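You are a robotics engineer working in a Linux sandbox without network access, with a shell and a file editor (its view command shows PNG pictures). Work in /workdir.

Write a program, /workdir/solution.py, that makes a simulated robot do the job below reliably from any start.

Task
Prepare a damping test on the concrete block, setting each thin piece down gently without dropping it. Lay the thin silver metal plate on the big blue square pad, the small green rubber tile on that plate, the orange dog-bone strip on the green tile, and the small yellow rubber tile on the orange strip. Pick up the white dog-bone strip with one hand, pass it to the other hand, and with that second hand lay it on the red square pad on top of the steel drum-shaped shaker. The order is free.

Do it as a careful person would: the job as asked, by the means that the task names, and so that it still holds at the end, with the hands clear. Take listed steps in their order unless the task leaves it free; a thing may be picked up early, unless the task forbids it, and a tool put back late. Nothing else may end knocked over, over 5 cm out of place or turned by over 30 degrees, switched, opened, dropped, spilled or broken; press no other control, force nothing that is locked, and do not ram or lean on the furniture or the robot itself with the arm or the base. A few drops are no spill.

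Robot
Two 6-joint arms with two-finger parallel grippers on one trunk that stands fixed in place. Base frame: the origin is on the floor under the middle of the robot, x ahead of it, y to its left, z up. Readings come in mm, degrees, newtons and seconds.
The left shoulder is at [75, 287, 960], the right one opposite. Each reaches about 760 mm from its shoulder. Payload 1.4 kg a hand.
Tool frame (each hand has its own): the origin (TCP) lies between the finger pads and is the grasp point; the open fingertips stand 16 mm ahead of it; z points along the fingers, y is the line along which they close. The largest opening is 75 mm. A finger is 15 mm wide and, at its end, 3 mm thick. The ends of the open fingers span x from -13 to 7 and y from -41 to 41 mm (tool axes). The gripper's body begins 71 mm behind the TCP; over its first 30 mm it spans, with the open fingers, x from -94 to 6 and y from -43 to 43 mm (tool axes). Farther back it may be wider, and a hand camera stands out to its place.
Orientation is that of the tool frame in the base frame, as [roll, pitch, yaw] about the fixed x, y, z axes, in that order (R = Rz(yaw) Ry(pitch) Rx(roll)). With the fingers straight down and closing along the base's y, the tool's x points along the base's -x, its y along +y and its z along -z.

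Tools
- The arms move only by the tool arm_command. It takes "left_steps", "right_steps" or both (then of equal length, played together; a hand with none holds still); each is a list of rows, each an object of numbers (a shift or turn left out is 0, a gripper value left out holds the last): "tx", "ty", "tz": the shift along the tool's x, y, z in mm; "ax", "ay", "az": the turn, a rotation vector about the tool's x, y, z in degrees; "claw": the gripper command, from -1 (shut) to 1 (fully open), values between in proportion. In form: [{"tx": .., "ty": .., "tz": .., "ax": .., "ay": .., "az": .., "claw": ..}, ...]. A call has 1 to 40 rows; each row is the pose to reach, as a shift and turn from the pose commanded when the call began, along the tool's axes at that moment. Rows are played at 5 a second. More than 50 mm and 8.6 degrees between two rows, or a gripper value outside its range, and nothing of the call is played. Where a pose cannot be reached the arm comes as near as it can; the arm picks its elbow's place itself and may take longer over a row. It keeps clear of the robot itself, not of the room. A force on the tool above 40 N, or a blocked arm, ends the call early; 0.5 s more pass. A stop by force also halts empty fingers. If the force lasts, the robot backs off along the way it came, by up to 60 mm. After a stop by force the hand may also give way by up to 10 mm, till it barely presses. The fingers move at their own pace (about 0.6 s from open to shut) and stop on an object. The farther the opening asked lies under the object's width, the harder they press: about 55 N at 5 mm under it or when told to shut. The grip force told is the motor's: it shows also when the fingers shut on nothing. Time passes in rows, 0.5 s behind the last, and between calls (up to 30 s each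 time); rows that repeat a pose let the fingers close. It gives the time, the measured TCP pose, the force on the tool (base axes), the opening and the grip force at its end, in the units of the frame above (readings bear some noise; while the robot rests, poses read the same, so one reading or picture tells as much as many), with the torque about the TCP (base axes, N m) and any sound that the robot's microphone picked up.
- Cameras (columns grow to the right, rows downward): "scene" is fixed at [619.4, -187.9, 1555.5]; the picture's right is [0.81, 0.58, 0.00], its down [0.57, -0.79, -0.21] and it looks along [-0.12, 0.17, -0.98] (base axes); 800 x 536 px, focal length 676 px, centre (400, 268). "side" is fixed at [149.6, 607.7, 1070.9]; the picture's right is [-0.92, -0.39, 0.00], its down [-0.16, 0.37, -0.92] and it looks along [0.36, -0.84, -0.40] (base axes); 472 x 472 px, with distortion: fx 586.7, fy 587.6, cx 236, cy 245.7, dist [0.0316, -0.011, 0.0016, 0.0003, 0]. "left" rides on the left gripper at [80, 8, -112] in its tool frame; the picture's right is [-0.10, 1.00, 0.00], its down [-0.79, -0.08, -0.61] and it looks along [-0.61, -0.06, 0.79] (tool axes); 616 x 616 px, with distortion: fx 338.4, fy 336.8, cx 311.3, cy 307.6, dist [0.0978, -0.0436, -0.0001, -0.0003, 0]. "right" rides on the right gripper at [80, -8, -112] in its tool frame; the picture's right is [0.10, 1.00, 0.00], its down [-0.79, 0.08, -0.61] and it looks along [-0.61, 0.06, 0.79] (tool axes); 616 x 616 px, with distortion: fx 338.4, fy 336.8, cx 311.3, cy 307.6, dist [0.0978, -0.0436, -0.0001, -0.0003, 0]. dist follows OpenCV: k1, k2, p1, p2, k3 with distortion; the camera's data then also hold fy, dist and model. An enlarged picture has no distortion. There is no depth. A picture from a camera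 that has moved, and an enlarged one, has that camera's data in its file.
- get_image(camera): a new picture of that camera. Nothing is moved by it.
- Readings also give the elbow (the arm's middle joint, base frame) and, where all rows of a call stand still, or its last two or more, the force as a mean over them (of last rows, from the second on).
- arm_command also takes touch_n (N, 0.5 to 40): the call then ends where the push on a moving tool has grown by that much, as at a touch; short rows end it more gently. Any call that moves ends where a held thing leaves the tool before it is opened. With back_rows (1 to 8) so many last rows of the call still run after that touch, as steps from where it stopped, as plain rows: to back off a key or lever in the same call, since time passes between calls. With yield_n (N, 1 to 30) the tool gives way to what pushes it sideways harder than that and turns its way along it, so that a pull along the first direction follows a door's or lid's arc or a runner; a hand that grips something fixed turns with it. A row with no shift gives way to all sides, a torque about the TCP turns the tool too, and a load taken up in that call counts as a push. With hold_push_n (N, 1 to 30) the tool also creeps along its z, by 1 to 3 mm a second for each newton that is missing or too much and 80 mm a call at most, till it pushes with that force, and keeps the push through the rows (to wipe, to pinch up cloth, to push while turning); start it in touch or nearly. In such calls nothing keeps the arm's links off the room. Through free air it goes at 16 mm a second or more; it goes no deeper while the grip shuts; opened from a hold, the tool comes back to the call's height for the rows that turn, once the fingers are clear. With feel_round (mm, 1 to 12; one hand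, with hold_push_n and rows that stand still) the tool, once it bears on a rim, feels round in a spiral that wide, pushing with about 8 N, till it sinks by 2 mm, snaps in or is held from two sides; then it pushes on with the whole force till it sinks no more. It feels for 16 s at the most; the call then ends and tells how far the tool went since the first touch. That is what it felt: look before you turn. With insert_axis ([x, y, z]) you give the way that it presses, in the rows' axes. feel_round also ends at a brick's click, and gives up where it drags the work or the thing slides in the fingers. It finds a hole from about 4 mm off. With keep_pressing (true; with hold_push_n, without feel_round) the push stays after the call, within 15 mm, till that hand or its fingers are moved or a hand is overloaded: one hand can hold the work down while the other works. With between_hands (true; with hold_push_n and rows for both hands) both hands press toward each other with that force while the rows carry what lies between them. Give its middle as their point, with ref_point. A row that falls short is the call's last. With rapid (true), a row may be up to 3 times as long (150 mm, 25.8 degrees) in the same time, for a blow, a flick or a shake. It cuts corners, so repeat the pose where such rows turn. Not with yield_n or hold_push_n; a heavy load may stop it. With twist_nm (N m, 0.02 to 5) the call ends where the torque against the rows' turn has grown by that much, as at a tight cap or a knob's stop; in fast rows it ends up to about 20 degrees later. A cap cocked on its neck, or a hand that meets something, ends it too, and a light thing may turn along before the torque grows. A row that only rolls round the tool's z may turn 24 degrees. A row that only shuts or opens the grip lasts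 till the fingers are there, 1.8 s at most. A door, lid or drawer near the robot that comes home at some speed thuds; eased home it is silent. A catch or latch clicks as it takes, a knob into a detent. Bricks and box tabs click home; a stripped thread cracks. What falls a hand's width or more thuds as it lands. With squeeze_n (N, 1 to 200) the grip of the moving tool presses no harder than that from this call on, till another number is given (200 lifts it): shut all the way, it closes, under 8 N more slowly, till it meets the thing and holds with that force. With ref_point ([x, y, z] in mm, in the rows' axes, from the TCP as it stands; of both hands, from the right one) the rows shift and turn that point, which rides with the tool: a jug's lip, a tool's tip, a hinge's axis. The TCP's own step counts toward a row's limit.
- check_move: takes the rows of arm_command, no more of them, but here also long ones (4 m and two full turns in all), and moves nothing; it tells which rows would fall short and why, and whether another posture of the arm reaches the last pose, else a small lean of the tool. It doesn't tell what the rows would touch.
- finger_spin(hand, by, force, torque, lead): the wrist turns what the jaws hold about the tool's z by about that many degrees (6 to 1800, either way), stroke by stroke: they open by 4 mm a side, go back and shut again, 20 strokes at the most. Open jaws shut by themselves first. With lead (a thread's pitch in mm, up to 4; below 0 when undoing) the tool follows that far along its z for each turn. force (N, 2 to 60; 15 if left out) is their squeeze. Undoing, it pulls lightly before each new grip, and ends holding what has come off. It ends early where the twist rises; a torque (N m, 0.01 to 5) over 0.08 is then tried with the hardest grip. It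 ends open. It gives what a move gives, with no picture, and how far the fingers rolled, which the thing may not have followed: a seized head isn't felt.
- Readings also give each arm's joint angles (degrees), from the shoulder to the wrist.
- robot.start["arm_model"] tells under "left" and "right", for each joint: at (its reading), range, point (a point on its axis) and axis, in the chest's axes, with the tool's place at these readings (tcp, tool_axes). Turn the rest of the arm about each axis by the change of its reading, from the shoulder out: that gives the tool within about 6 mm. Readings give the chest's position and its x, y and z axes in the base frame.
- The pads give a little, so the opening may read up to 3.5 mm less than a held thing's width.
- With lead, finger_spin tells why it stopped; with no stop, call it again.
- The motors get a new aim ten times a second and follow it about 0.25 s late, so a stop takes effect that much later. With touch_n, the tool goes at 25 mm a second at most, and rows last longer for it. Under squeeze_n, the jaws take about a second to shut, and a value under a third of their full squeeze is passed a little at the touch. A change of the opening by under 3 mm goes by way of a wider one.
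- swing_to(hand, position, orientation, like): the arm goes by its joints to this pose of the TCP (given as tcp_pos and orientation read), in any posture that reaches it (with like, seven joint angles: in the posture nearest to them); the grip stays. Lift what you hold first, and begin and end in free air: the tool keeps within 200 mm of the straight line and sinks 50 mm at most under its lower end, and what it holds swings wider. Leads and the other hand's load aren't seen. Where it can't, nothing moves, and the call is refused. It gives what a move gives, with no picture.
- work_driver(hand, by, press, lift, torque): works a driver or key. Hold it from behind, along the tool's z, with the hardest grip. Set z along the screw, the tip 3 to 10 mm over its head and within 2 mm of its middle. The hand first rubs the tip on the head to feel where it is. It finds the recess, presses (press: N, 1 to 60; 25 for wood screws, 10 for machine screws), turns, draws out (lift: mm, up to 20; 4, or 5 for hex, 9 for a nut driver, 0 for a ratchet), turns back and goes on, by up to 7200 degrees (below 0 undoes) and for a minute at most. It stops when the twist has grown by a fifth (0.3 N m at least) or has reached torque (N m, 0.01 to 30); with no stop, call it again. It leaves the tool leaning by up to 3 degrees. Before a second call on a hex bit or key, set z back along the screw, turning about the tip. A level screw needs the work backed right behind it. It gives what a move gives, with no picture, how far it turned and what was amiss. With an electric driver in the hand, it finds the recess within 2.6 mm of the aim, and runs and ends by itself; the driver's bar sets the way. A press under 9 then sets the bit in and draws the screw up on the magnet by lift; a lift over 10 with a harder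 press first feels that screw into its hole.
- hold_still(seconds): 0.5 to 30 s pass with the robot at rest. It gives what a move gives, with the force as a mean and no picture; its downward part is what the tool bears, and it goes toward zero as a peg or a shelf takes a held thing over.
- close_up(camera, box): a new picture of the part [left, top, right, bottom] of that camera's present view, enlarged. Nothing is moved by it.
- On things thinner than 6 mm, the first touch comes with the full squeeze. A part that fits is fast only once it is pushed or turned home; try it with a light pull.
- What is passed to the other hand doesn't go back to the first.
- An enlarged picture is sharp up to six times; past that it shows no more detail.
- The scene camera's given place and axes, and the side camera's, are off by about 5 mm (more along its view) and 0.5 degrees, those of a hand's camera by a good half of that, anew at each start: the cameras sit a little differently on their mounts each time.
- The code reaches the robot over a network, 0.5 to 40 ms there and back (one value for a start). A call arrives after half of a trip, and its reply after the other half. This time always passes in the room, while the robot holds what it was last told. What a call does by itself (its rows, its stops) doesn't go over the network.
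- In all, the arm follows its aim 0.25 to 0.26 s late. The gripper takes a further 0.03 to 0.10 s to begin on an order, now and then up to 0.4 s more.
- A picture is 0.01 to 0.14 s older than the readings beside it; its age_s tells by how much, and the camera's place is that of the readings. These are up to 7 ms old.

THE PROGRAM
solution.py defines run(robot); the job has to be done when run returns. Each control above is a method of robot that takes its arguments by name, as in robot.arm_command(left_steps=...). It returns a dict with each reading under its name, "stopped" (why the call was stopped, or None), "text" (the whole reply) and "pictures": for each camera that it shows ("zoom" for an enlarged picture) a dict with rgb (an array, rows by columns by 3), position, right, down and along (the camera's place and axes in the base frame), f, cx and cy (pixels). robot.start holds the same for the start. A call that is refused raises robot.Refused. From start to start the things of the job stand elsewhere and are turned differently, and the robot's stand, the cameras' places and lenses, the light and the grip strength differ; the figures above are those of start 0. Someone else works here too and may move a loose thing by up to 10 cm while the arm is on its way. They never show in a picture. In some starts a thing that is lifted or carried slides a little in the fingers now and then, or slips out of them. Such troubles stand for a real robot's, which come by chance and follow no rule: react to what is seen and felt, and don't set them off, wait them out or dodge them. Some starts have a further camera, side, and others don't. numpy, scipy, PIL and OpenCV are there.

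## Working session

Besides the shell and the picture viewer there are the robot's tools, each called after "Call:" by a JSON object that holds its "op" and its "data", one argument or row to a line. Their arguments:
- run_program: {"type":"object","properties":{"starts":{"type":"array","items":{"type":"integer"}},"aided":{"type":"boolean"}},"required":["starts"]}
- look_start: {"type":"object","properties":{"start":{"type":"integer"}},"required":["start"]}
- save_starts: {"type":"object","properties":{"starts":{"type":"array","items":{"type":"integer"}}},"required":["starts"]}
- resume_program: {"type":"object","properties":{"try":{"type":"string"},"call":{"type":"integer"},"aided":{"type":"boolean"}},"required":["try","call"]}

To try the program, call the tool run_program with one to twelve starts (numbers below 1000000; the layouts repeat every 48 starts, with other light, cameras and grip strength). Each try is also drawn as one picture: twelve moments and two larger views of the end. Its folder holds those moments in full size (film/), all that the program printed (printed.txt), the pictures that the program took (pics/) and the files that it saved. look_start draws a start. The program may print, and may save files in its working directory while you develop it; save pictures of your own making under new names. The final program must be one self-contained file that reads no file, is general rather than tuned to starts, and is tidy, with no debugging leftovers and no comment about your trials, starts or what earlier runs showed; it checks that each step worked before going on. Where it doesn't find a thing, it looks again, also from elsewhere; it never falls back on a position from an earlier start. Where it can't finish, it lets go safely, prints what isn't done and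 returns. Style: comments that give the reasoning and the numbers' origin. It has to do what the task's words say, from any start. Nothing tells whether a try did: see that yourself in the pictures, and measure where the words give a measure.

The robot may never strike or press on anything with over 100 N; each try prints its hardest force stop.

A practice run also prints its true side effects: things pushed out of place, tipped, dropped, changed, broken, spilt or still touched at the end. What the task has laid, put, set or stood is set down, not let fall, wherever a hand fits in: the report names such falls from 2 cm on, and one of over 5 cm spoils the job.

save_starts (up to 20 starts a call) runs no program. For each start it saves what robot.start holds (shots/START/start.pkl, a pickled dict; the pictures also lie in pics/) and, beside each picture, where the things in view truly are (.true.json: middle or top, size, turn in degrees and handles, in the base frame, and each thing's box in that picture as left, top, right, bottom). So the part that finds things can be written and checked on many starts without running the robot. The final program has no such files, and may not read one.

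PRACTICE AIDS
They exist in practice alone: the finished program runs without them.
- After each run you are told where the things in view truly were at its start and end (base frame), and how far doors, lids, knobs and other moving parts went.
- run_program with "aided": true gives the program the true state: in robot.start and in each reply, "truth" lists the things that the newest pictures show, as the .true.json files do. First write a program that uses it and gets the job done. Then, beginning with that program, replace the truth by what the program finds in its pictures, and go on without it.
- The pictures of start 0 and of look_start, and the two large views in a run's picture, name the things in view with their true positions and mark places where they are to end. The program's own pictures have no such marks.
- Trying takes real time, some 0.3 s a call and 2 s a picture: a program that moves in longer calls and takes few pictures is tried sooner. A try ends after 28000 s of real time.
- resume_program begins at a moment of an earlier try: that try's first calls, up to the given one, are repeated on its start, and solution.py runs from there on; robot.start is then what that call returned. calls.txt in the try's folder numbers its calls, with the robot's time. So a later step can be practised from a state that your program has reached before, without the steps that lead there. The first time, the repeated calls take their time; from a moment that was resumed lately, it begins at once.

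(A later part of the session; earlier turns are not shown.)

```bash
cd /workdir && cat src/p3_vision.py
```

```text
# ----------------------------------------------------------------------------
# Pictures
# ----------------------------------------------------------------------------
# Hue (degrees, concrete at the origin of the chroma plane) and its spread over lamps and cameras.
HUES = {"red": (24, 13), "orange": (48, 11), "board": (55, 10), "yellow": (76, 9), "green": (172, 35), "blue": (252, 25)}
ROUNDING = {"red": 2.0, "blue": 2.0, "green": 1.6, "yellow": 1.6, "board": 2.0}  # radius of the edges
LABEL = (25.0, 10.4)  # on the plate
BOARD_SIZE = (270, 345, 22)
# A finger's outline as its hand's camera sees it (tool axes, y from the gripping face): up the outer
# side, over the tip and down the inner side.
FINGER_SILHOUETTE = np.array([(6.6, 11.7, -22), (5.5, 7.8, -10.4), (6.1, 2.6, 16), (5.5, 0.1, 16), (-5.5, 0.1, 16), (-25.7, 0.1, -8)])


def chroma(rgb):
    r, g, b = np.moveaxis(rgb + 8, -1, 0)
    mean = (r + g + b) / 3
    return (r - g) / mean, ((r + g) / 2 - b) / mean, mean


def likeness(name, rgb):
    """How well colours suit a thing, from 0 to 1."""
    a, b, mean = chroma(rgb)
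    saturation = np.hypot(a, b)
    if name not in HUES:
        return ramp(saturation, 0.35, 0.22)
    hue, spread = HUES[name]
    if 30 < hue < 120:
        hue = hue + np.interp(mean, (80, 200, 240), (0, 9, 25))  # in strong light the red channel runs out first
    off = np.abs(wrap(np.degrees(np.arctan2(b, a)) - hue))
    like = ramp(off, 1.7 * spread, spread) * ramp(saturation, 0.13, 0.27)
    return like + (np.maximum(like, 0.45) - like) * ramp(mean, 30, 18)  # deep shade could be any colour


def colour_gains(picture):
    """Gains that take out a camera's colour cast; most of a wide picture is grey floor and concrete."""
    rgb = np.asarray(picture["rgb"], np.float32)[::4, ::4].reshape(-1, 3)
    a, b, mean = chroma(rgb)
    lit = (mean > np.percentile(mean, 45)) & (mean < max(225, np.percentile(mean, 70)))
    cast = rgb[lit & (np.hypot(a - np.median(a[lit]), b - np.median(b[lit])) < 0.15)].mean(0)
    cast *= (1.015, 1, 0.975)  # concrete is a little warmer than that mixture
    return cast.mean() / cast


class View:
    """A picture with its lens. The camera frame has x to the right, y down and z along the view."""

    def __init__(self, picture, gains):
        self.rgb = np.asarray(picture["rgb"], np.float32) * gains
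        self.size = np.array(self.rgb.shape[1::-1])
        axes = np.array([picture[k] for k in ("right", "down", "along")], float).T
        self.camera = pose(picture["position"], Rotation.from_matrix(axes).as_matrix())
        self.f = np.array([picture["f"], picture.get("fy") or picture["f"]])
        self.centre = np.array([picture["cx"], picture["cy"]]) - 0.5
        self.dist = np.zeros(5) if picture.get("dist") is None else np.array(picture["dist"], float)

    def pixels(self, points):
        q = (points - self.camera[:3, 3]) @ self.camera[:3, :3]
        depth = np.maximum(q[..., 2], 1e-3)
        x, y = q[..., 0] / depth, q[..., 1] / depth
        r = np.minimum(x * x + y * y, 2.0)
        k1, k2, p1, p2, k3 = self.dist
        g = 1 + r * (k1 + r * (k2 + r * k3))
        return np.stack([x * g + 2 * p1 * x * y + p2 * (r + 2 * x * x),
                         y * g + p1 * (r + 2 * y * y) + 2 * p2 * x * y], -1) * self.f + self.centre

    def colours(self, points):
        """Colours at a two-dimensional array of points."""
        uv = np.clip(self.pixels(points), -5, 2000).astype(np.float32)
        return cv2.remap(self.rgb, uv[..., 0], uv[..., 1], cv2.INTER_LINEAR, borderMode=cv2.BORDER_REPLICATE)

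    def shows(self, points, hulls=()):
        """Which points (n, 3) lie in the picture with none of the convex hulls in front of them."""
        uv = self.pixels(points)
        seen = ((uv > 3) & (uv < self.size - 4)).all(-1)
        eye = self.camera[:3, 3]
        rays = np.ascontiguousarray((points - eye).T, np.float32)
        for planes in hulls:
            start = (planes[:, :3] @ eye + planes[:, 3]).astype(np.float32)
            front = start > 0
            if front.any():
                # A ray is stopped if it has passed all planes that face the eye before it leaves by another.
                rate = (planes[:, :3].astype(np.float32) / -(start[:, None] + np.float32(1e-6))) @ rays
                entry = rate[front].min(0)
                seen &= (entry < 1) | (entry < rate[~front].max(0, initial=0))
        return seen

    def overlooks(self, points):
        """Whether points are seen from at least 20 degrees above, so that a shape can be told from its top."""
        sight = self.camera[:3, 3] - points
        return sight[..., 2] > 0.34 * norm(sight, axis=-1)

    def pixel_size(self, points):
        return ((points - self.camera[:3, 3]) @ self.camera[:3, 2]) / self.f[0]


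def hull(points):
    return np.unique(ConvexHull(points).equations.round(5), axis=0)


def solid_hull(solid, grow=0.0):
    half = solid.half + grow
    if len(half) == 2:
        normals = np.vstack([turn(2, np.arange(0, 360, 22.5))[:, :3, 0], [(0, 0, 1), (0, 0, -1)]])
        reach = np.r_[np.full(16, half[0]), half[1], half[1]]
    else:
        normals, reach = np.vstack([np.eye(3), -np.eye(3)]), np.r_[half, half]
    normals = normals @ solid.place[:3, :3].T
    return np.c_[normals, -reach - normals @ solid.place[:3, 3]]


def hand_hulls(tool, opening):
    """Fingers and palm, 1.5 mm oversize."""
    x, z = FINGER_OUTLINE.T
    thick = 3 + (16 - z) * 24 / 73
    hulls = [hull(apply(tool, np.vstack([np.c_[x, s * (opening / 2 + y), z] for y in (0 * thick, thick)])))
             for s in (-1, 1)]
    return [h - (0, 0, 0, 1.5) for h in hulls] + [solid_hull(box((-100, 12), (-58, 58), (-125, -66)).moved(tool))]


def arm_hulls(F, opening):
    """A whole arm, given by its frames, as seen by another camera; 6 mm oversize."""
    rays = np.array([(x, y, z) for x in (-1, 0, 1) for y in (-1, 0, 1) for z in (-1, 0, 1) if x or y or z], float)
    rays /= norm(rays, axis=1)[:, None]
    parts = list(zip(F, LINKS)) + [(F[4], PALM[-13:-9]), (F[4], PALM[-9:-1])]
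    return [h - (0, 0, 0, 4) for h in hand_hulls(F[4], opening)] + \
        [hull(apply(M, (s[:, None, :3] + (s[:, None, 3:] + 6) * rays).reshape(-1, 3))) for M, s in parts]


def outline(name):
    """Corners of a thing seen from above, anticlockwise, and its height."""
    x, y, z = BOARD_SIZE if name == "board" else SIZE[name]
    x, y = x / 2, y / 2
    half = [(x, -y), (x, y)]
    if name in STRIPS:
        half += [(TAB_FROM, y), (NECK_TO, NECK_WIDTH / 2), (-NECK_TO, NECK_WIDTH / 2), (-TAB_FROM, y)]
    return np.vstack([half, -np.array(half)]), z


def piece_hulls(name, M, grow=0.0):
    if name not in STRIPS:
        x, y, z = np.array(BOARD_SIZE if name == "board" else SIZE[name]) / 2
        return [solid_hull(Solid(M @ pose((0, 0, z)), (x, y, z)), grow)]
    corners, height = outline(name)
    parts = corners[corners[:, 0] > 0], corners[corners[:, 0] < 0], corners[np.abs(corners[:, 0]) < TAB_FROM] * (1.2, 1)
    return [hull(apply(M, [(x, y, z) for x, y in part for z in (0, height)])) - (0, 0, 0, grow) for part in parts]


def visible_edges(name, eye, spacing):
    """Points on the edges that stand out from this eye, in the thing's frame: the points, the way
    along each edge and the way out of the thing square to the line of sight."""
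    corners, height = outline(name)
    radius = ROUNDING.get(name, 0.0)
    corners = corners - radius * np.sign(corners)
    low, high, up = radius, height - radius, np.array([0, 0, 1.0])
    ends = np.roll(corners, -1, 0)
    sides = np.c_[(ends - corners) @ ((0, -1), (1, 0)) / norm(ends - corners, axis=1)[:, None], np.zeros(len(ends))]
    facing = (sides[:, :2] * (eye[:2] - corners)).sum(1) > 0
    top, bottom = eye[2] > high, eye[2] < low
    # The grey flanks of the white strip stand out from the concrete only close up and from the side.
    flanks = name != "white" or spacing < 3 and eye[2] < 0.6 * norm(eye[:2])
    lines = []
    for i, (a, b) in enumerate(zip(corners, ends)):
        # White and silver have no colour to tell their flanks by, so their top edges count all round.
        if top != facing[i] or top and name in ("white", "plate"):
            lines.append(((*a, high), (*b, high), sides[i] - up if top and facing[i] else sides[i] + up))
        if bottom != facing[i] and flanks:
            lines.append(((*a, low), (*b, low), sides[i] - up))
        if facing[i] != facing[i - 1] and np.cross(sides[i - 1], sides[i])[2] > 0 and flanks:
            lines.append(((*a, low), (*a, high), sides[i] + sides[i - 1]))
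    if name == "plate" and top:
        label = np.c_[np.sign(corners) * LABEL / 2, np.full(4, high)]
        lines += [(label[i], label[(i + 1) % 4], sides[i]) for i in range(4)]
    points, along, out = sample_lines(lines, eye, spacing)
    return points + radius * out, along, out


def sample_lines(lines, eye, spacing):
    """Points that are evenly spaced as seen from the eye."""
    points, along, out = [np.zeros((0, 3))], [np.zeros((0, 3))], [np.zeros((0, 3))]
    for a, b, outward in lines:
        a, b = np.array(a, float), np.array(b, float)
        W = np.cross(a - eye, b - a)
        n = int(norm(W) / norm((a + b) / 2 - eye) / spacing + 0.5)
        if n:
            points.append(a + (b - a) * ((np.arange(n) + 0.7) / (n + 0.4))[:, None])
            along.append(np.tile((b - a) / norm(b - a), (n, 1)))
            out.append(np.tile(W / norm(W) * np.sign(W @ outward), (n, 1)))
    return np.vstack(points), np.vstack(along), np.vstack(out)


def find_edges(view, name, points, along, out, lit, reach):
    """For each point, how far out (mm) the thing's edge lies in the picture, and how clear it is (0 to 1).
    `lit` marks the edges of a top face that is in sight."""
    pixel = view.pixel_size(points)[:, None]
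    step = np.maximum(0.6 * pixel, reach / 22)
    n = int(np.ceil((reach / step).max()))
    t = np.arange(-n - 6, n + 7) * step
    line = points[:, None] + t[..., None] * out[:, None]
    rgb = sum(view.colours(line + k * np.maximum(pixel, 0.4)[..., None] * along[:, None]) for k in (-1, 0, 1)) / 3
    rgb = cv2.GaussianBlur(rgb, (5, 1), 0.9)
    brightness = rgb.mean(-1)
    slope = norm(rgb[:, 2:] - rgb[:, :-2], axis=-1) / (brightness[:, 1:-1] + 60)
    slope, t = slope[:, 4:-4], t[:, 5:-5]

    def either_side(values):
        return values[:, :-10] / 2 + values[:, 2:-8] / 2, values[:, 10:] / 2 + values[:, 8:-2] / 2

    inside, outside = either_side(likeness(name, rgb))
    inner, outer = either_side(np.log(brightness + 15))
    if name in HUES:
        fitting = np.clip(inside - outside, 0, 1)
        if name == "orange":  # wood has nearly its hue, but is less red
            fitting = np.maximum(fitting, 0.6 * inside * ramp(np.subtract(*either_side(chroma(rgb)[0])), 0.03, 0.1))
    elif name == "white":
        fitting = inside * np.where(lit[:, None], ramp(inner - outer, 0.02, 0.15), 0.7)
    elif name == "finger":
        fitting = ramp(outer - inner, 0.1, 0.5) * ramp(inner, 4.9, 4.6)
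    else:
        fitting = inside
    clear = fitting * slope ** 2 / (slope ** 2 + 0.05 ** 2)
    merit = clear * slope ** 0.3 * np.exp(-0.5 * (t / reach) ** 2) * (np.abs(t) <= reach + step)
    merit[:, 1:-1] *= (slope[:, 1:-1] >= slope[:, :-2]) & (slope[:, 1:-1] >= slope[:, 2:])
    rows, i = np.arange(len(points)), 1 + merit[:, 1:-1].argmax(1)
    before, peak, after = (slope[rows, i + k] for k in (-1, 0, 1))
    between = np.clip((after - before) / (2 * (2 * peak - before - after) + 1e-9), -0.5, 0.5)
    return t[rows, i] + between * step[:, 0], clear[rows, i] * (merit[rows, i] > 0)


def spread(*sigmas):
    """Covariance of a pose that may be off by so much along and about its own axes (mm, degrees)."""
    return np.diag((np.array(sigmas, float) + 1e-3) ** 2)


EXACT = spread(0, 0, 0, 0, 0, 0)


def motion_rows(M, points, out):
    """How far points move along `out` for each unit of a small shift and turn of the frame M."""
    R = M[:3, :3]
    return np.c_[out @ R, np.radians(np.cross(points - M[:3, 3], out) @ R)]


def seen_from(covariance, M):
    """The covariance of a frame, told for another frame that is fixed at M in it."""
    A = np.vstack([motion_rows(np.eye(4), M[:3, 3], M[:3, :3].T), np.c_[np.zeros((3, 3)), M[:3, :3].T]])
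    return A @ covariance @ A.T


class Item:
    """A thing in a fit, with its pose and the covariance of that. The fit leaves the share of its edges
    that are in sight, the share of those that were found, and the covariance as seen from the camera."""

    def __init__(self, name, M, covariance):
        self.name, self.pose, self.covariance = name, M, covariance
        self.count, self.seen, self.support, self.quality = 0, 0.0, 0.0, 0.0

    def confirmed(self):
        return self.seen > 0.15 and self.support > 0.45

    def hulls(self):
        return piece_hulls(self.name, self.pose, -0.8)

    def model(self, eye, spacing):
        return visible_edges(self.name, eye, max(spacing, 12.0 if self.name == "board" else 2.0))

    def edges(self, view, hulls):
        eye = apply(inv(self.pose), view.camera[:3, 3])
        P, T, W = self.model(eye, 3 * float(view.pixel_size(self.pose[:3, 3])))
        lit = (P[:, 2] > P[:, 2].max(initial=0) - 0.01) & (eye[2] - P[:, 2] > 0.07 * norm(eye))
        P, T, W = apply(self.pose, P), T @ self.pose[:3, :3].T, W @ self.pose[:3, :3].T
        seen = view.shows(P, hulls)
        if self.name in STRIPS:
            seen &= view.shows(P + 0.3 * W, piece_hulls(self.name, self.pose, -0.3))
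        if self.name in SIZE and len(P):
            seen &= view.colours(np.stack([P - W, P + W])).mean(-1).max(0) > 20  # nothing can be told in deep shade
        self.count, self.seen = seen.sum(), seen.sum() / max(len(P), 1)
        return P[seen], T[seen], W[seen], lit[seen]


class Fingers(Item):
    """The open fingers as their own camera sees them; they tell how that camera sits on its mount."""

    def __init__(self, tool, opening):
        super().__init__("finger", tool, spread(5, 5, 5, 0.2, 0.2, 0.2))
        self.opening = opening

    def hulls(self):
        return []

    def model(self, eye, spacing):
        parts = []
        for s in (-1, 1):
            corners = (FINGER_SILHOUETTE + (0, self.opening / 2, 0)) * (1, s, 1)
            outward = ((0, s, 0), (0, s, 0), (1, 0, 1), (0, -s, 0), (0, -s, 0))
            parts += [sample_lines([line], eye, min(1.5, norm(line[1] - line[0]) / 4))
                      for line in zip(corners, corners[1:], outward)]
        return [np.vstack(arrays) for arrays in zip(*parts)]


def fit(view, items, covariance, fixed=(), riding=(), reaches=(6, 4, 2.5, 1.5, 1), expected=None):
    """Moves the camera and the items until their edges lie on those in the picture, seeking them within
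    ever smaller reaches (mm). `covariance` is that of the camera about its expected pose; the new one is
    returned. `fixed` are hulls that hide things, and `riding` are such hulls in camera axes."""
    expected = view.camera if expected is None else expected
    first = [item.pose for item in items]
    x = np.r_[untwist(inv(expected) @ view.camera), np.zeros(6 * len(items))]
    information = prior = block_diag(inv(covariance), *[inv(item.covariance) for item in items])
    for reach in reaches:
        hulls = list(fixed) + [h @ inv(view.camera) for h in riding]
        own = [item.hulls() for item in items]
        J, offsets, clear, noise, owner = [], [], [], [], []
        for k, item in enumerate(items):
            P, T, W, lit = item.edges(view, hulls + [h for j, hs in enumerate(own) if j != k for h in hs])
            item.support = 0.0
            if len(P) >= 5:
                pixel = view.pixel_size(P)
                t, c = find_edges(view, item.name, P, T, W, lit, max(reach, 1.5 * np.median(pixel)))
                rows = np.zeros((len(P), len(x)))
                rows[:, 6 * k + 6:6 * k + 12] = motion_rows(item.pose, P, W)
                rows[:, :6] = -motion_rows(view.camera, P, W)
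                J.append(rows), offsets.append(t), clear.append(c), owner.append(np.full(len(P), k))
                noise.append(np.hypot(0.5 * pixel, 0.6 if item.name == "board" else 0.25))
        if not J:
            break
        J, offsets, clear, noise, owner = np.vstack(J), *map(np.concatenate, (offsets, clear, noise, owner))
        dx = np.zeros(len(x))
        for scale in (1, 0.6, 0.35, 0.25, 0.25):
            width = np.maximum(scale * reach, 1.3 * noise)
            # Neighbouring points share their errors, so only every fourth counts as a measurement.
            weight = clear / (1 + ((offsets - J @ dx) / width) ** 2) ** 2 / np.maximum(noise, 0.15 * reach) ** 2 / 4
            information = prior + J.T @ (J * weight[:, None])
            dx = np.linalg.solve(information, J.T @ (weight * offsets) - prior @ x)
        x += dx
        view.camera = expected @ twist(x[:6])
        found = ramp(clear, 0.1, 0.5) * (np.abs(offsets - J @ dx) < 2.2 * noise)
        for k, item in enumerate(items):
            item.pose = first[k] @ twist(x[6 * k + 6:6 * k + 12])
            item.support = float(found[owner == k].mean()) if (owner == k).any() else 0.0
    for k, item in enumerate(items):
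        item.covariance = inv(information[6 * k + 6:6 * k + 12, 6 * k + 6:6 * k + 12])
    return inv(information)[:6, :6]


def align(view, covariance, known, found):
    """Moves the camera so that the points found (by name) come to lie before the known ones, each within
    about 3 mm. One that is more than 3.5 sigma off is left out: that piece may have been moved."""
    names, eye, rows, offsets = list(found), view.camera[:3, 3], [], []
    for name in names:
        across = np.linalg.svd((found[name] - eye)[None])[2][1:]
        rows.append(-motion_rows(view.camera, known[name], across))
        offsets.append(across @ (found[name] - known[name]))
    best = 12 * len(names), np.zeros(6)
    for count in range(1, len(names) + 1):
        for some in itertools.combinations(range(len(names)), count):
            J, r = np.vstack([rows[i] for i in some]), np.concatenate([offsets[i] for i in some])
            weighed = np.linalg.solve(J @ covariance @ J.T + 3 ** 2 * np.eye(len(r)), r)
            cost = r @ weighed + 12 * (len(names) - count)
            if cost < best[0]:
                best = cost, covariance @ J.T @ weighed
    view.camera = view.camera @ twist(best[1])


# ----------------------------------------------------------------------------
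# Searching a level plane for a piece
# ----------------------------------------------------------------------------
CELL = 1.5  # mm per cell of the top views that are searched


def stencil(corners, size):
    """Filled outline (mm about the middle) on a square of cells."""
    mask = np.zeros((size, size), np.uint8)
    cv2.fillPoly(mask, [np.round((corners / CELL + size // 2) * 16).astype(np.int32)], 255, cv2.LINE_AA, 4)
    return mask.astype(np.float32) / 255


def unit_sum(kernel):
    return kernel / (np.abs(kernel).sum() + 1e-9)


def orientation_field(image, floor):
    """Edge directions as doubled angles in two channels, so that the sign of an edge does not count."""
    x, y = cv2.Sobel(image, cv2.CV_32F, 1, 0), cv2.Sobel(image, cv2.CV_32F, 0, 1)
    return np.stack([x * x - y * y, 2 * x * y]) / (x * x + y * y + floor ** 2)


def search(view, name, middle, reach, yaws, hulls, allowed=None, count=3):
    """Likely (score, pose), best first, of a piece lying at the height of `middle` and within `reach` of it."""
    corners, height = outline(name)
    size = 2 * int((norm(corners[0]) + 22) / CELL) + 1
    ticks = np.arange(-int(reach / CELL) - size // 2, int(reach / CELL) + size // 2 + 1) * CELL
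    grid = np.stack([*np.meshgrid(ticks, ticks), np.full((len(ticks),) * 2, height)], -1) + middle
    seen = view.shows(grid[::3, ::3].reshape(-1, 3) + (0, 0, 1), hulls).reshape(grid[::3, ::3].shape[:2])
    seen = cv2.resize(seen.astype(np.float32), grid.shape[:2], interpolation=cv2.INTER_LINEAR)
    if not seen.any():
        return []
    rgb = view.colours(grid)
    like = likeness(name, rgb) * ramp(rgb.max(-1), 15, 30)
    bright = cv2.GaussianBlur(np.log(rgb.mean(-1) + 15), (0, 0), 0.7)
    if name == "white":
        # White is at least a quarter brighter than the concrete, and narrower than 32 mm.
        like *= ramp(cv2.morphologyEx(bright, cv2.MORPH_TOPHAT, np.ones((21, 21), np.uint8)), 0.06, 0.2)
    layers = [(like - 0.35) * seen]
    if name == "plate":
        # The plate mirrors anything, so it is known by its edges, its label and the dark text on that.
        text = ramp(cv2.morphologyEx(bright, cv2.MORPH_BLACKHAT, np.ones((5, 5), np.uint8)), 0.04, 0.22)
        layers = [text * like * seen] + [cv2.GaussianBlur(f * seen, (0, 0), 0.9) for f in orientation_field(bright, 0.1)]
    # The flanks that face the camera show as if the underside lay shifted towards it.
    sight = view.camera[:3, 3] - middle
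    shift = np.clip(sight[:2] * height / max(sight[2], 30), -18, 18) * (name in HUES)
    padded = [fft.next_fast_len(len(ticks), True)] * 2
    spectra = [fft.rfft2(layer.astype(np.float32), padded) for layer in layers]
    best, best_yaw = np.full(seen.shape, -9, np.float32), np.zeros(seen.shape, np.float32)
    for yaw in yaws:
        R = turn(2, yaw)[:2, :2].T
        inside = np.max([stencil(corners @ R + k * shift, size) for k in (0, 0.5, 1)], 0)
        ring = cv2.dilate(inside, np.ones((7, 7), np.uint8)) - inside
        kernels = [unit_sum(inside) - unit_sum(ring)]
        if name == "plate":
            label = stencil(np.sign(corners) * LABEL / 2 @ R, size)
            rims = [orientation_field(shape, 2.0) for shape in (inside, label)]
            rims = [rim / np.hypot(*rim).sum() for rim in rims]
            kernels = [0.7 * (unit_sum(label) - unit_sum(inside - label)), *(0.8 * rims[0] + 0.2 * rims[1])]
        product = sum(a * fft.rfft2(k.astype(np.float32), padded).conj() for a, k in zip(spectra, kernels))
        score = np.roll(fft.irfft2(product, padded), size // 2, (0, 1))[:len(ticks), :len(ticks)]
        best_yaw[score > best], best = yaw, np.maximum(score, best)
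    best[np.abs(grid[..., :2] - middle[:2]).max(-1) > reach] = -9
    if allowed is not None:
        best[best > 0.2] *= allowed(grid[best > 0.2] - (0, 0, height))
    found = []
    for _ in range(count):
        i, j = np.unravel_index(best.argmax(), best.shape)
        if best[i, j] < max([0.2] + [0.6 * s for s, _ in found]):
            break
        found.append((float(best[i, j]), flat(*grid[i, j, :2], middle[2], best_yaw[i, j])))
        best[max(i - 12, 0):i + 13, max(j - 12, 0):j + 13] = -9
    return found


def search_hand(view, name, tool, hold, hulls):
    """The five likeliest poses of a held piece that has swung about the fingertips and slid between them."""
    shifts = np.arange(-12, 13, 1.5)
    steps = np.outer(shifts, tool[:3, :3] @ (0.87, 0, 0.5))  # across the camera's line of sight
    tries = []
    for swing in range(-30, 31, 2):
        item = Item(name, tool @ pose(TIP) @ turn(1, swing) @ pose(-TIP) @ hold, None)
        P, *rest = item.edges(view, hulls)
        eye = apply(inv(item.pose), view.camera[:3, 3]) - (0, 0, SIZE[name][2] / 2)
        if len(P) >= 5 and abs(eye[2]) > 14:  # seen edge-on, any piece's end face would fit
            _, clear = find_edges(view, name, np.vstack(P + steps[:, None]), *[np.concatenate([a] * len(steps)) for a in rest], 0.7)
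            scores = (ramp(clear, 0.1, 0.5) - 0.35).reshape(len(steps), -1).sum(1) - (np.abs(shifts) + abs(swing)) / 5
            tries += [(score, pose(step) @ item.pose) for score, step in zip(scores, steps)]
    return [M for _, M in sorted(tries, key=lambda e: -e[0])[:5]]


def symmetry(name):
    return 90 if SIZE[name][0] == SIZE[name][1] else 180


def recognise(view, name, middle, reach, hulls, yaws=None, allowed=None, solids=()):
    """The best find of a search that its edges bear out and that lies in none of the solids, as an Item, or None."""
    yaws = np.arange(0, symmetry(name), 7.5) if yaws is None else yaws
    finds = []
    for score, M in search(view, name, np.asarray(middle, float), reach, yaws, hulls, allowed):
        item, trial = Item(name, M, spread(6, 6, 0, 0, 0, 8)), copy.copy(view)
        # The camera may rise and lean a little about the piece, as its pose is not yet known for sure.
        leeway = seen_from(spread(0, 0, 5, 2, 2, 0), inv(M) @ view.camera)
        fit(trial, [item], leeway, hulls, reaches=(5, 3, 1.5, 1))
        item.quality = score * item.support
        room = all(s.distance(piece_spheres(name, item.pose)[:, :3]).min() > -3 for s in solids)
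        if room and item.support > 0.6 and item.quality > (0.38 if name == "plate" else 0.25):
            finds.append(item)
    return max(finds, key=lambda item: item.quality, default=None)


def find_bench(view, hulls):
    """Poses of the bench and the red pad from a view from above, or None. The pad marks the shaker's axis;
    the wooden board and the black side plates give the heading. The robot faces the bench's front."""
    red = recognise(view, "red", (600, 0, TABLE_TOP), 600, hulls, np.arange(0, 90, 10))
    if red is None:
        return None
    x, y = (a.ravel() for a in np.meshgrid(np.arange(-165, 166, 6.0), np.arange(-201, 202, 6.0)))
    around = np.c_[x, y, np.full(len(x), BOARD_TOP + 0.5)][(np.abs(x) > 110) | (np.abs(y) > 133)]
    plates = np.array([(x, y, 876) for x in range(-104, 105, 4) for y in (-124.5, 124.5)], float)
    rig, scores = [solid_hull(s) for s in SHAKER + NEIGHBOURS], {}
    for yaw in np.arange(-80, 80, 2.0):
        bench, local = flat(*red.pose[:2, 3], 0, yaw), copy.copy(view)
        local.camera = inv(bench) @ view.camera
        P = around[local.shows(around, rig + [h @ bench for h in hulls])]
        if len(P) > 20:
            expected = ~local.shows(P + 0.05 * (P - local.camera[:3, 3]), [solid_hull(BOARD)])
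            wood = likeness("board", local.colours(P[None])[0])
            dark = ramp(local.colours(plates[None])[0].mean(-1), 110, 70) * local.shows(plates)
            scores[yaw] = np.minimum(wood, expected).sum() / (np.maximum(wood, expected).sum() + 1) + 0.5 * dark.mean()
    yaw = max(scores, key=scores.get, default=None)
    return (flat(*red.pose[:2, 3], 0, yaw), red.pose) if scores and scores[yaw] > 0.5 else None
```

```bash
cd /workdir && cat src/p5_arm.py src/p6_watch.py
```

```text
# ----------------------------------------------------------------------------
# An arm: where it truly is, and how to bring it to a pose despite friction
# ----------------------------------------------------------------------------
class Trouble(Exception):
    """A step did not work out; the job looks again and goes on from what it sees."""


ROW_KEYS = ("tx", "ty", "tz", "ax", "ay", "az")
# Degrees that each joint stays behind its aim through friction; refined as the arm moves.
LAG = np.array([0.22, 0.72, 0.3, 0.45, 0.35, 0.28])
# The readings' error is taken as an offset of each joint (degrees; together the 2 to 6 degrees
# at the hand) and a shift of the whole arm (mm), which also takes up the scene camera's error.
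ERROR_SPREAD = (1.0, 1.0, 1.2, 2.3, 2.0, 2.0, 10, 10, 4)


def play_in_fingers(hold, amount):
    """Covariance of a held piece. It can slide along the fingers' faces and swing between them."""
    return seen_from(spread(*amount * np.array([3, 0.4, 3, 1.2, 5, 1.2])), inv(pose(TIP)) @ hold)


class Arm(Chain):
    def __init__(self, robot, side):
        super().__init__(side)
        self.robot, self.as_read, self.partner = robot, Chain(side), None
        self.read(robot.start)
        self.aim = self.q.copy()
        self.lag = np.array([-LAG, LAG])
        self.gape = 75.0  # the opening that is asked for
        self.doubt = spread(*ERROR_SPREAD)
        self.mount = inv(self.reading) @ View(robot.start["pictures"][side], 1).camera
        self.mount_errors = []
        # The held piece, the width it is gripped by, its pose in tool axes and the covariance of that.
        self.load, self.width, self.hold, self.hold_doubt = None, None, None, None
        self.dropped = None  # a piece that has slipped out, and where
        self.adrift = True   # whether the commanded pose is unknown, as after a stop

    def read(self, reply):
        R = Rotation.from_euler("xyz", reply[self.side + "_orientation"], degrees=True).as_matrix()
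        self.reading = pose(reply[self.side + "_tcp_pos"], R)
        self.q = self.as_read.inverse(self.reading)
        self.opening = reply[self.side + "_grip_width"]

    def tool(self):
        return self.forward(self.q)

    def tip(self):
        return apply(self.tool(), TIP)

    def joints_for(self, tools):
        return np.clip(self.inverse(tools), np.maximum(Q_MIN, (-180, -180, STRAIGHT + 4, -180, -180, -180)), Q_MAX)

    def holds(self, width):
        """The pads give by up to 3.5 mm."""
        return width - 4.5 < self.opening < width + 2.5

    def take(self, name, width, hold, play):
        self.load, self.width, self.hold, self.hold_doubt = name, width, hold, play_in_fingers(hold, play)

    def load_spheres(self):
        return piece_spheres(self.load, self.hold) if self.load else None

    def body(self):
        return self.spheres(self.q, self.opening, self.load_spheres())

    def hulls(self):
        return arm_hulls(self.frames(self.q), self.opening)

    # What the hand's camera tells about the arm

    def mount_error(self):
        return np.median(self.mount_errors, 0) if self.mount_errors else np.zeros(3)

    def camera(self, change=0.0):
        return Chain(self.side, self.error + change).forward(self.q) @ pose(-self.mount_error()) @ self.mount

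    def place_camera(self, view):
        """Takes the newest reading from a picture, checks the mount by the fingers in it and puts its camera right."""
        self.reading = view.camera @ inv(self.mount)
        self.q = self.as_read.inverse(self.reading)
        if not self.load and len(self.mount_errors) < 7 and self.opening > 20:
            fingers, view.camera = Fingers(pose(self.mount_error()), self.opening), self.mount
            fit(view, [fingers], EXACT, reaches=(8, 6, 4, 2.5, 1.5, 1, 0.7))
            if fingers.support > 0.7:
                self.mount_errors.append(fingers.pose[:3, 3])
        view.camera = self.camera()

    def sensitivity(self):
        return np.stack([untwist(inv(self.camera()) @ self.camera(0.01 * e)) / 0.01 for e in np.eye(9)], 1)

    def camera_covariance(self):
        J = self.sensitivity()
        return J @ self.doubt @ J.T

    def learn(self, camera, covariance):
        """Kalman update from a fitted camera pose; the fit has already weighed it against the expected one."""
        before = self.camera_covariance()
        gain = self.doubt @ self.sensitivity().T @ inv(before)
        for _ in range(3):
            self.error = self.error + gain @ untwist(inv(self.camera()) @ camera)
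        self.doubt = self.doubt - gain @ (before - covariance) @ gain.T

    # Moving

    def anchor(self):
        """Rows count from the commanded pose, which is not told; a swing to the present pose makes it known."""
        angles = Rotation.from_matrix(self.reading[:3, :3]).as_euler("xyz", degrees=True)
        self.aim = self.q
        try:
            reply = self.robot.swing_to(hand=self.side, position=self.reading[:3, 3].tolist(), orientation=angles.tolist())
            self.read(reply)
            self.adrift = bool(reply["stopped"])
        except self.robot.Refused:
            pass

    def play(self, aims):
        """Sends joint aims as rows, with more put in where a step would exceed 45 mm or 8 degrees."""
        aims = np.vstack([self.aim, aims])
        poses = self.as_read.forward(aims)
        steps = untwist(inv(poses[:-1]) @ poses[1:])
        parts = np.ceil(np.maximum(norm(steps[:, :3], axis=1) / 45, norm(steps[:, 3:], axis=1) / 8) + 1e-6).astype(int)
        aims = np.vstack([np.linspace(a, b, n + 1)[1:] for a, b, n in zip(aims, aims[1:], parts)])
        for first in range(0, len(aims), 40):
            part, q, place = aims[first:first + 40], self.q, self.reading[:3, 3]
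            rows = [dict(zip(ROW_KEYS, v.tolist()), claw=float(self.gape / 37.5 - 1))
                    for v in untwist(inv(self.as_read.forward(self.aim)) @ self.as_read.forward(part))]
            reply = self.robot.arm_command(**{self.side + "_steps": rows})
            self.read(reply)
            self.partner.read(reply)
            # Play in the gears and sag change the error: by 0.1 degrees with any move, more with a long one.
            moved = np.abs(self.q - q)
            self.doubt = self.doubt + spread(*(np.minimum(moved / 2, 0.1) + 0.008 * moved),
                                             *[0.2 + 0.006 * norm(self.reading[:3, 3] - place)] * 3)
            self.aim = self.q.copy() if reply["stopped"] else part[-1]
            self.adrift |= bool(reply["stopped"])
            for arm in (self, self.partner):
                if arm.load and not arm.holds(arm.width):
                    arm.dropped, arm.load = (arm.load, apply(arm.tool(), arm.hold[:3, 3])), None
                    raise Trouble(f"the {arm.dropped[0]} piece slipped out of the {arm.side} hand")
            if reply["stopped"]:
                raise Trouble(f"the {self.side} arm was stopped: {reply['stopped']}")

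    def glide(self, q, rest=True):
        """Moves through joint angles. Each joint's aim leads by its friction in the way that it is going.
        To rest, the aims are then taken back to the middle of the friction, or the joints would creep on."""
        trail = np.vstack([self.q] * 4 + [q])
        way = np.clip((q - trail[:-4]) / 0.08, -1, 1)
        aims = q + self.lag.mean(0) + way * (self.lag[1] - self.lag[0]) / 2
        self.play(np.vstack([aims, aims[-1]] + [q[-1] + self.lag.mean(0)] * rest))
        if rest:
            for j in np.flatnonzero(np.abs(q[-1] - trail[-5]) > 0.15):
                self.lag[int(way[-1, j] > 0), j] += 0.35 * np.clip(q[-1, j] - self.q[j], -0.6, 0.6)

    def follow(self, corners, pace, rest=True):
        """Along straight legs, at most `pace` mm a row (a joint's degree counts as 4 mm), easing in and out."""
        c = np.vstack([corners[0]] + [np.linspace(a, b, 25)[1:] for a, b in zip(corners, corners[1:])])
        q = self.joints_for(from_coordinates(c))
        way = np.r_[0, np.cumsum(np.maximum(path_length(c), 4 * np.abs(np.diff(q, axis=0)).max(1)) + 1e-6)]
        speed = np.ones(int(way[-1] / pace) + 4)
        speed[:2], speed[-3:] = (0.35, 0.75), speed[-3:] * (0.75, 0.45, 0.15)
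        s = way[-1] * np.cumsum(speed) / speed.sum()
        self.glide(np.stack([np.interp(s, way, angles) for angles in q.T], 1), rest)

    def straight(self, tool, pace=12.0, rest=True):
        self.follow(np.array([to_coordinates(self, M) for M in (self.tool(), tool)]), pace, rest)

    def miss(self, tool):
        """How far the fingertips are from where a pose puts them (mm, tool axes), and the turn (degrees)."""
        return untwist(inv(tool @ pose(TIP)) @ self.tool() @ pose(TIP))

    def settle(self, tool, tolerance=1.5, tries=4):
        """The joints stick and slip by about 1 mm at the hand, so a pose may take several goes."""
        for _ in range(tries):
            miss = self.miss(tool)
            if norm(miss[:3]) < tolerance and norm(miss[3:]) < 0.7 * tolerance:
                break
            self.straight(tool)

    def touch_down(self, tool):
        """Lowers the hand to a pose, and on by 2.5 mm at a time until it no longer follows. Friction hides
        a light touch in the force reading, but the arm is so soft that this presses with only 2 or 3 N."""
        self.straight(tool, 3, rest=False)
        stalls = 0
        for depth in (2.5, 5, 7.5, 10):
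            before = self.tip()[2]
            step = self.joints_for(raised(tool, -depth)) - self.joints_for(raised(tool, 2.5 - depth))
            self.play([self.aim + step / 2, self.aim + step])
            height = self.tip()[2] - apply(tool, TIP)[2]
            stalls = stalls + 1 if before - self.tip()[2] < 1 and height > 2 - depth else 0
            if stalls > (height > 2.5):  # a stall that comes early may be only a joint sticking
                return True
        return False

    def relax(self):
        """Stops pressing, so that the hand stays where it is when it lets go."""
        self.play([self.q + self.lag.mean(0)])

    def grip(self, opening):
        self.gape = min(opening, 75)
        self.play([self.aim] * 2)


# ----------------------------------------------------------------------------
# Keeping track of the pieces
# ----------------------------------------------------------------------------
PIECES = ("red", "blue", "green", "yellow", "orange", "white", "plate")  # the easiest to find come first
FIXED_CAMERA = spread(8, 8, 8, 0.7, 0.7, 0.7)  # told as 5 mm and 0.5 degrees


def lying(sigma):
    """Covariance of a piece that lies flat at a known height."""
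    return spread(sigma, sigma, 0, 0, 0, sigma)


class Watch:
    """The pieces' places, kept up from pictures. Every picture also measures the arm that took it."""

    def __init__(self, robot, arms):
        self.robot, self.arms = robot, arms
        self.gains = {camera: colour_gains(picture) for camera, picture in robot.start["pictures"].items()}
        self.world = None
        self.doubt = {}      # covariance of each piece's pose
        self.last_seen = {}  # where a piece was when it went missing
        self.confirmed, self.refuted = set(), set()  # the pieces that the newest picture did and did not bear out

    def put(self, name, M, doubt):
        self.world, self.doubt[name] = self.world.changed(**{name: M}), doubt

    def forget(self, name, near=None):
        if near is not None or name in self.world.pieces:
            self.last_seen[name] = self.world.pieces[name][:3, 3] if near is None else near
        self.world = self.world.changed(**{name: None})

    def carried(self, name):
        return any(arm.load == name for arm in self.arms)

    def missing(self):
        return [n for n in PIECES if n not in self.world.pieces and not self.carried(n)]

    def picture(self, camera):
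        return View(self.robot.get_image(camera=camera)["pictures"][camera], self.gains[camera])

    def others(self, name):
        return [h for n, M in self.world.pieces.items() if n != name for h in piece_hulls(n, M, 0.5)]

    def find(self, view, name, hulls):
        """Searches for a piece on the block, the board and the other pieces."""
        world = self.world.changed(**{name: None})
        grounds = [world.block, world.board] + [piece_solids(n, M)[0] for n, M in world.pieces.items()]
        middle, reach = self.last_seen.get(name, world.bench[:3, 3]), 150 if name in self.last_seen else 340
        finds = []
        for ground in grounds if name in self.last_seen else grounds[:2]:
            centre, span = (middle, reach) if ground is world.block else (ground.place[:3, 3], norm(ground.half[:2]))
            if norm(centre[:2] - middle[:2]) > reach + span:
                continue
            higher = [s for s in grounds + world.rig if s.top > ground.top + 1]

            def allowed(points):
                free = np.min([s.distance(points + (0, 0, 1)) for s in higher], 0) > 0
                return free & (ground.distance(points) < 12) & view.overlooks(points)

            # Wood could pass for the orange strip, and its grain for the edges of the others.
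            board = [solid_hull(world.board, 2)] * (ground is world.block or name == "orange")
            finds.append(recognise(view, name, (*centre[:2], ground.top), span, hulls + self.others(name) + board,
                                   allowed=allowed, solids=higher))
        return max(filter(None, finds), key=lambda item: item.quality, default=None)

    def sight(self, view, name, hulls):
        """The share of a piece's edges that a picture should show, if it is near enough to tell."""
        item = Item(name, self.world.pieces[name], None)
        item.edges(view, hulls + self.others(name))
        return item.seen * (view.pixel_size(item.pose[:3, 3]) < 2.6)

    def steady(self, view, covariance, hulls):
        """Puts the camera roughly right by the pieces that are found near their places."""
        found = {}
        for name, M in self.world.pieces.items():
            if self.sight(view, name, hulls) > 0.35:
                reach = 30 + norm(M[:3, 3] - view.camera[:3, 3]) / 12  # what 5 degrees make at that distance
                masks = hulls + [solid_hull(self.world.board, 2)] * (name == "orange")
                item = recognise(view, name, M[:3, 3], reach, masks, yaw_of(M) + np.arange(-12, 13, 6))
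                if item:
                    found[name] = item.pose[:3, 3]
        align(view, covariance, {n: self.world.pieces[n][:3, 3] for n in found}, found)

    def check_load(self, view, arm, hulls):
        """Fits the held piece. Where that turns out poor it may have slid or swung, and is searched for."""
        hulls = hulls + hand_hulls(arm.tool(), arm.opening)

        def fitted(M, play, reaches):
            item = Item(arm.load, M, arm.hold_doubt + play_in_fingers(arm.hold, play))
            fit(copy.copy(view), [item], EXACT, hulls, reaches=reaches)
            item.quality = item.count * (item.support - 0.35)  # a pose must not win by hiding its edges
            return item

        best = fitted(arm.tool() @ arm.hold, 0.4, (3.5, 2.5, 1.5, 1))
        if best.support < 0.7:
            wanted = 1.3 * best.quality + 4
            for M in search_hand(view, arm.load, arm.tool(), arm.hold, hulls):
                item = fitted(M, 1.5, (1.5, 1.5, 1, 1))
                if item.support > 0.7 and item.quality > wanted:
                    best, wanted = item, item.quality
        if best.confirmed():
            arm.hold, arm.hold_doubt = inv(arm.tool()) @ best.pose, best.covariance

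    def update(self, view, covariance, arm=None, seeking=False):
        """Fits all that is known to a picture from an arm's camera or a fixed one. Seeking, it allows for
        a camera that is well off and for pieces that have been moved."""
        expected, riding = view.camera, []
        hulls = [solid_hull(s, 1) for s in self.world.rig + TRUNK]
        hulls += [h for other in self.arms if other is not arm for h in other.hulls()]
        if arm:
            riding += hand_hulls(inv(expected) @ arm.tool(), arm.opening)
        if arm and arm.load:
            self.check_load(view, arm, hulls)
            riding += piece_hulls(arm.load, inv(expected) @ arm.tool() @ arm.hold, 1)

        def hiding():
            return hulls + [h @ inv(view.camera) for h in riding]

        def fitted():
            items = [Item(n, M, self.doubt[n] + lying(2 if seeking else 0.3)) for n, M in self.world.pieces.items()]
            items.append(Item("board", raised(self.world.bench, BLOCK_TOP), spread(1.5, 1.5, 0, 0, 0, 0.4)))
            reaches = (9, 7, 5, 3.5, 2.5, 1.5, 1)[0 if seeking else 2:]
            return items, fit(view, items, covariance, hulls, riding, reaches, expected)

        if seeking:
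            self.steady(view, covariance, hiding())
        items, left = fitted()
        if seeking:
            changed = False
            for item in items[:-1]:
                if item.support < 0.65 and not self.world.upon(item.name) and not self.carried(item.name) \
                        and self.sight(view, item.name, hiding()) > 0.35:
                    changed |= self.refind(view, item, hiding())
            for name in self.missing():
                found = self.find(view, name, hiding())
                if found:
                    self.put(name, found.pose, lying(6))
                    changed = True
            if changed:
                items, left = fitted()
        self.confirmed = {item.name for item in items if item.confirmed()}
        self.refuted = {item.name for item in items if item.seen > 0.3 and item.support < 0.25}
        if arm and self.confirmed:
            arm.learn(view.camera, left)
        for item in filter(Item.confirmed, items):
            if item.name == "board":
                self.world = World(raised(item.pose, -BLOCK_TOP), self.world.pieces)
            else:
                self.put(item.name, item.pose, item.covariance)
        return items

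    def refind(self, view, item, hulls):
        """Searches for a piece that does not fit its place, and tells whether that changed anything."""
        place = self.last_seen[item.name] = self.world.pieces[item.name][:3, 3]
        if not view.overlooks(place):
            return False
        found = self.find(view, item.name, hulls)
        if found and found.support > item.support + 0.15:
            self.put(item.name, found.pose, lying(6))
        elif item.support < 0.25 and item.seen > 0.6 and view.pixel_size(place) < 1.2:
            self.forget(item.name)  # a place counts as empty only from near by
        else:
            return False
        return True

    def look(self, arm, seeking=False, view=None):
        view = view or self.picture(arm.side)
        arm.place_camera(view)
        self.update(view, arm.camera_covariance(), arm, seeking)
        return view

    def survey(self, view):
        """Finds the rig in a picture from above, and the pieces round it."""
        found = find_bench(view, [h for arm in self.arms for h in arm.hulls()])
        if found:
            self.world = World(found[0], {})
            self.put("red", found[1], lying(3))
            self.update(view, spread(1, 1, 3, 0.3, 0.3, 0.1), seeking=True)
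        return bool(found)
```

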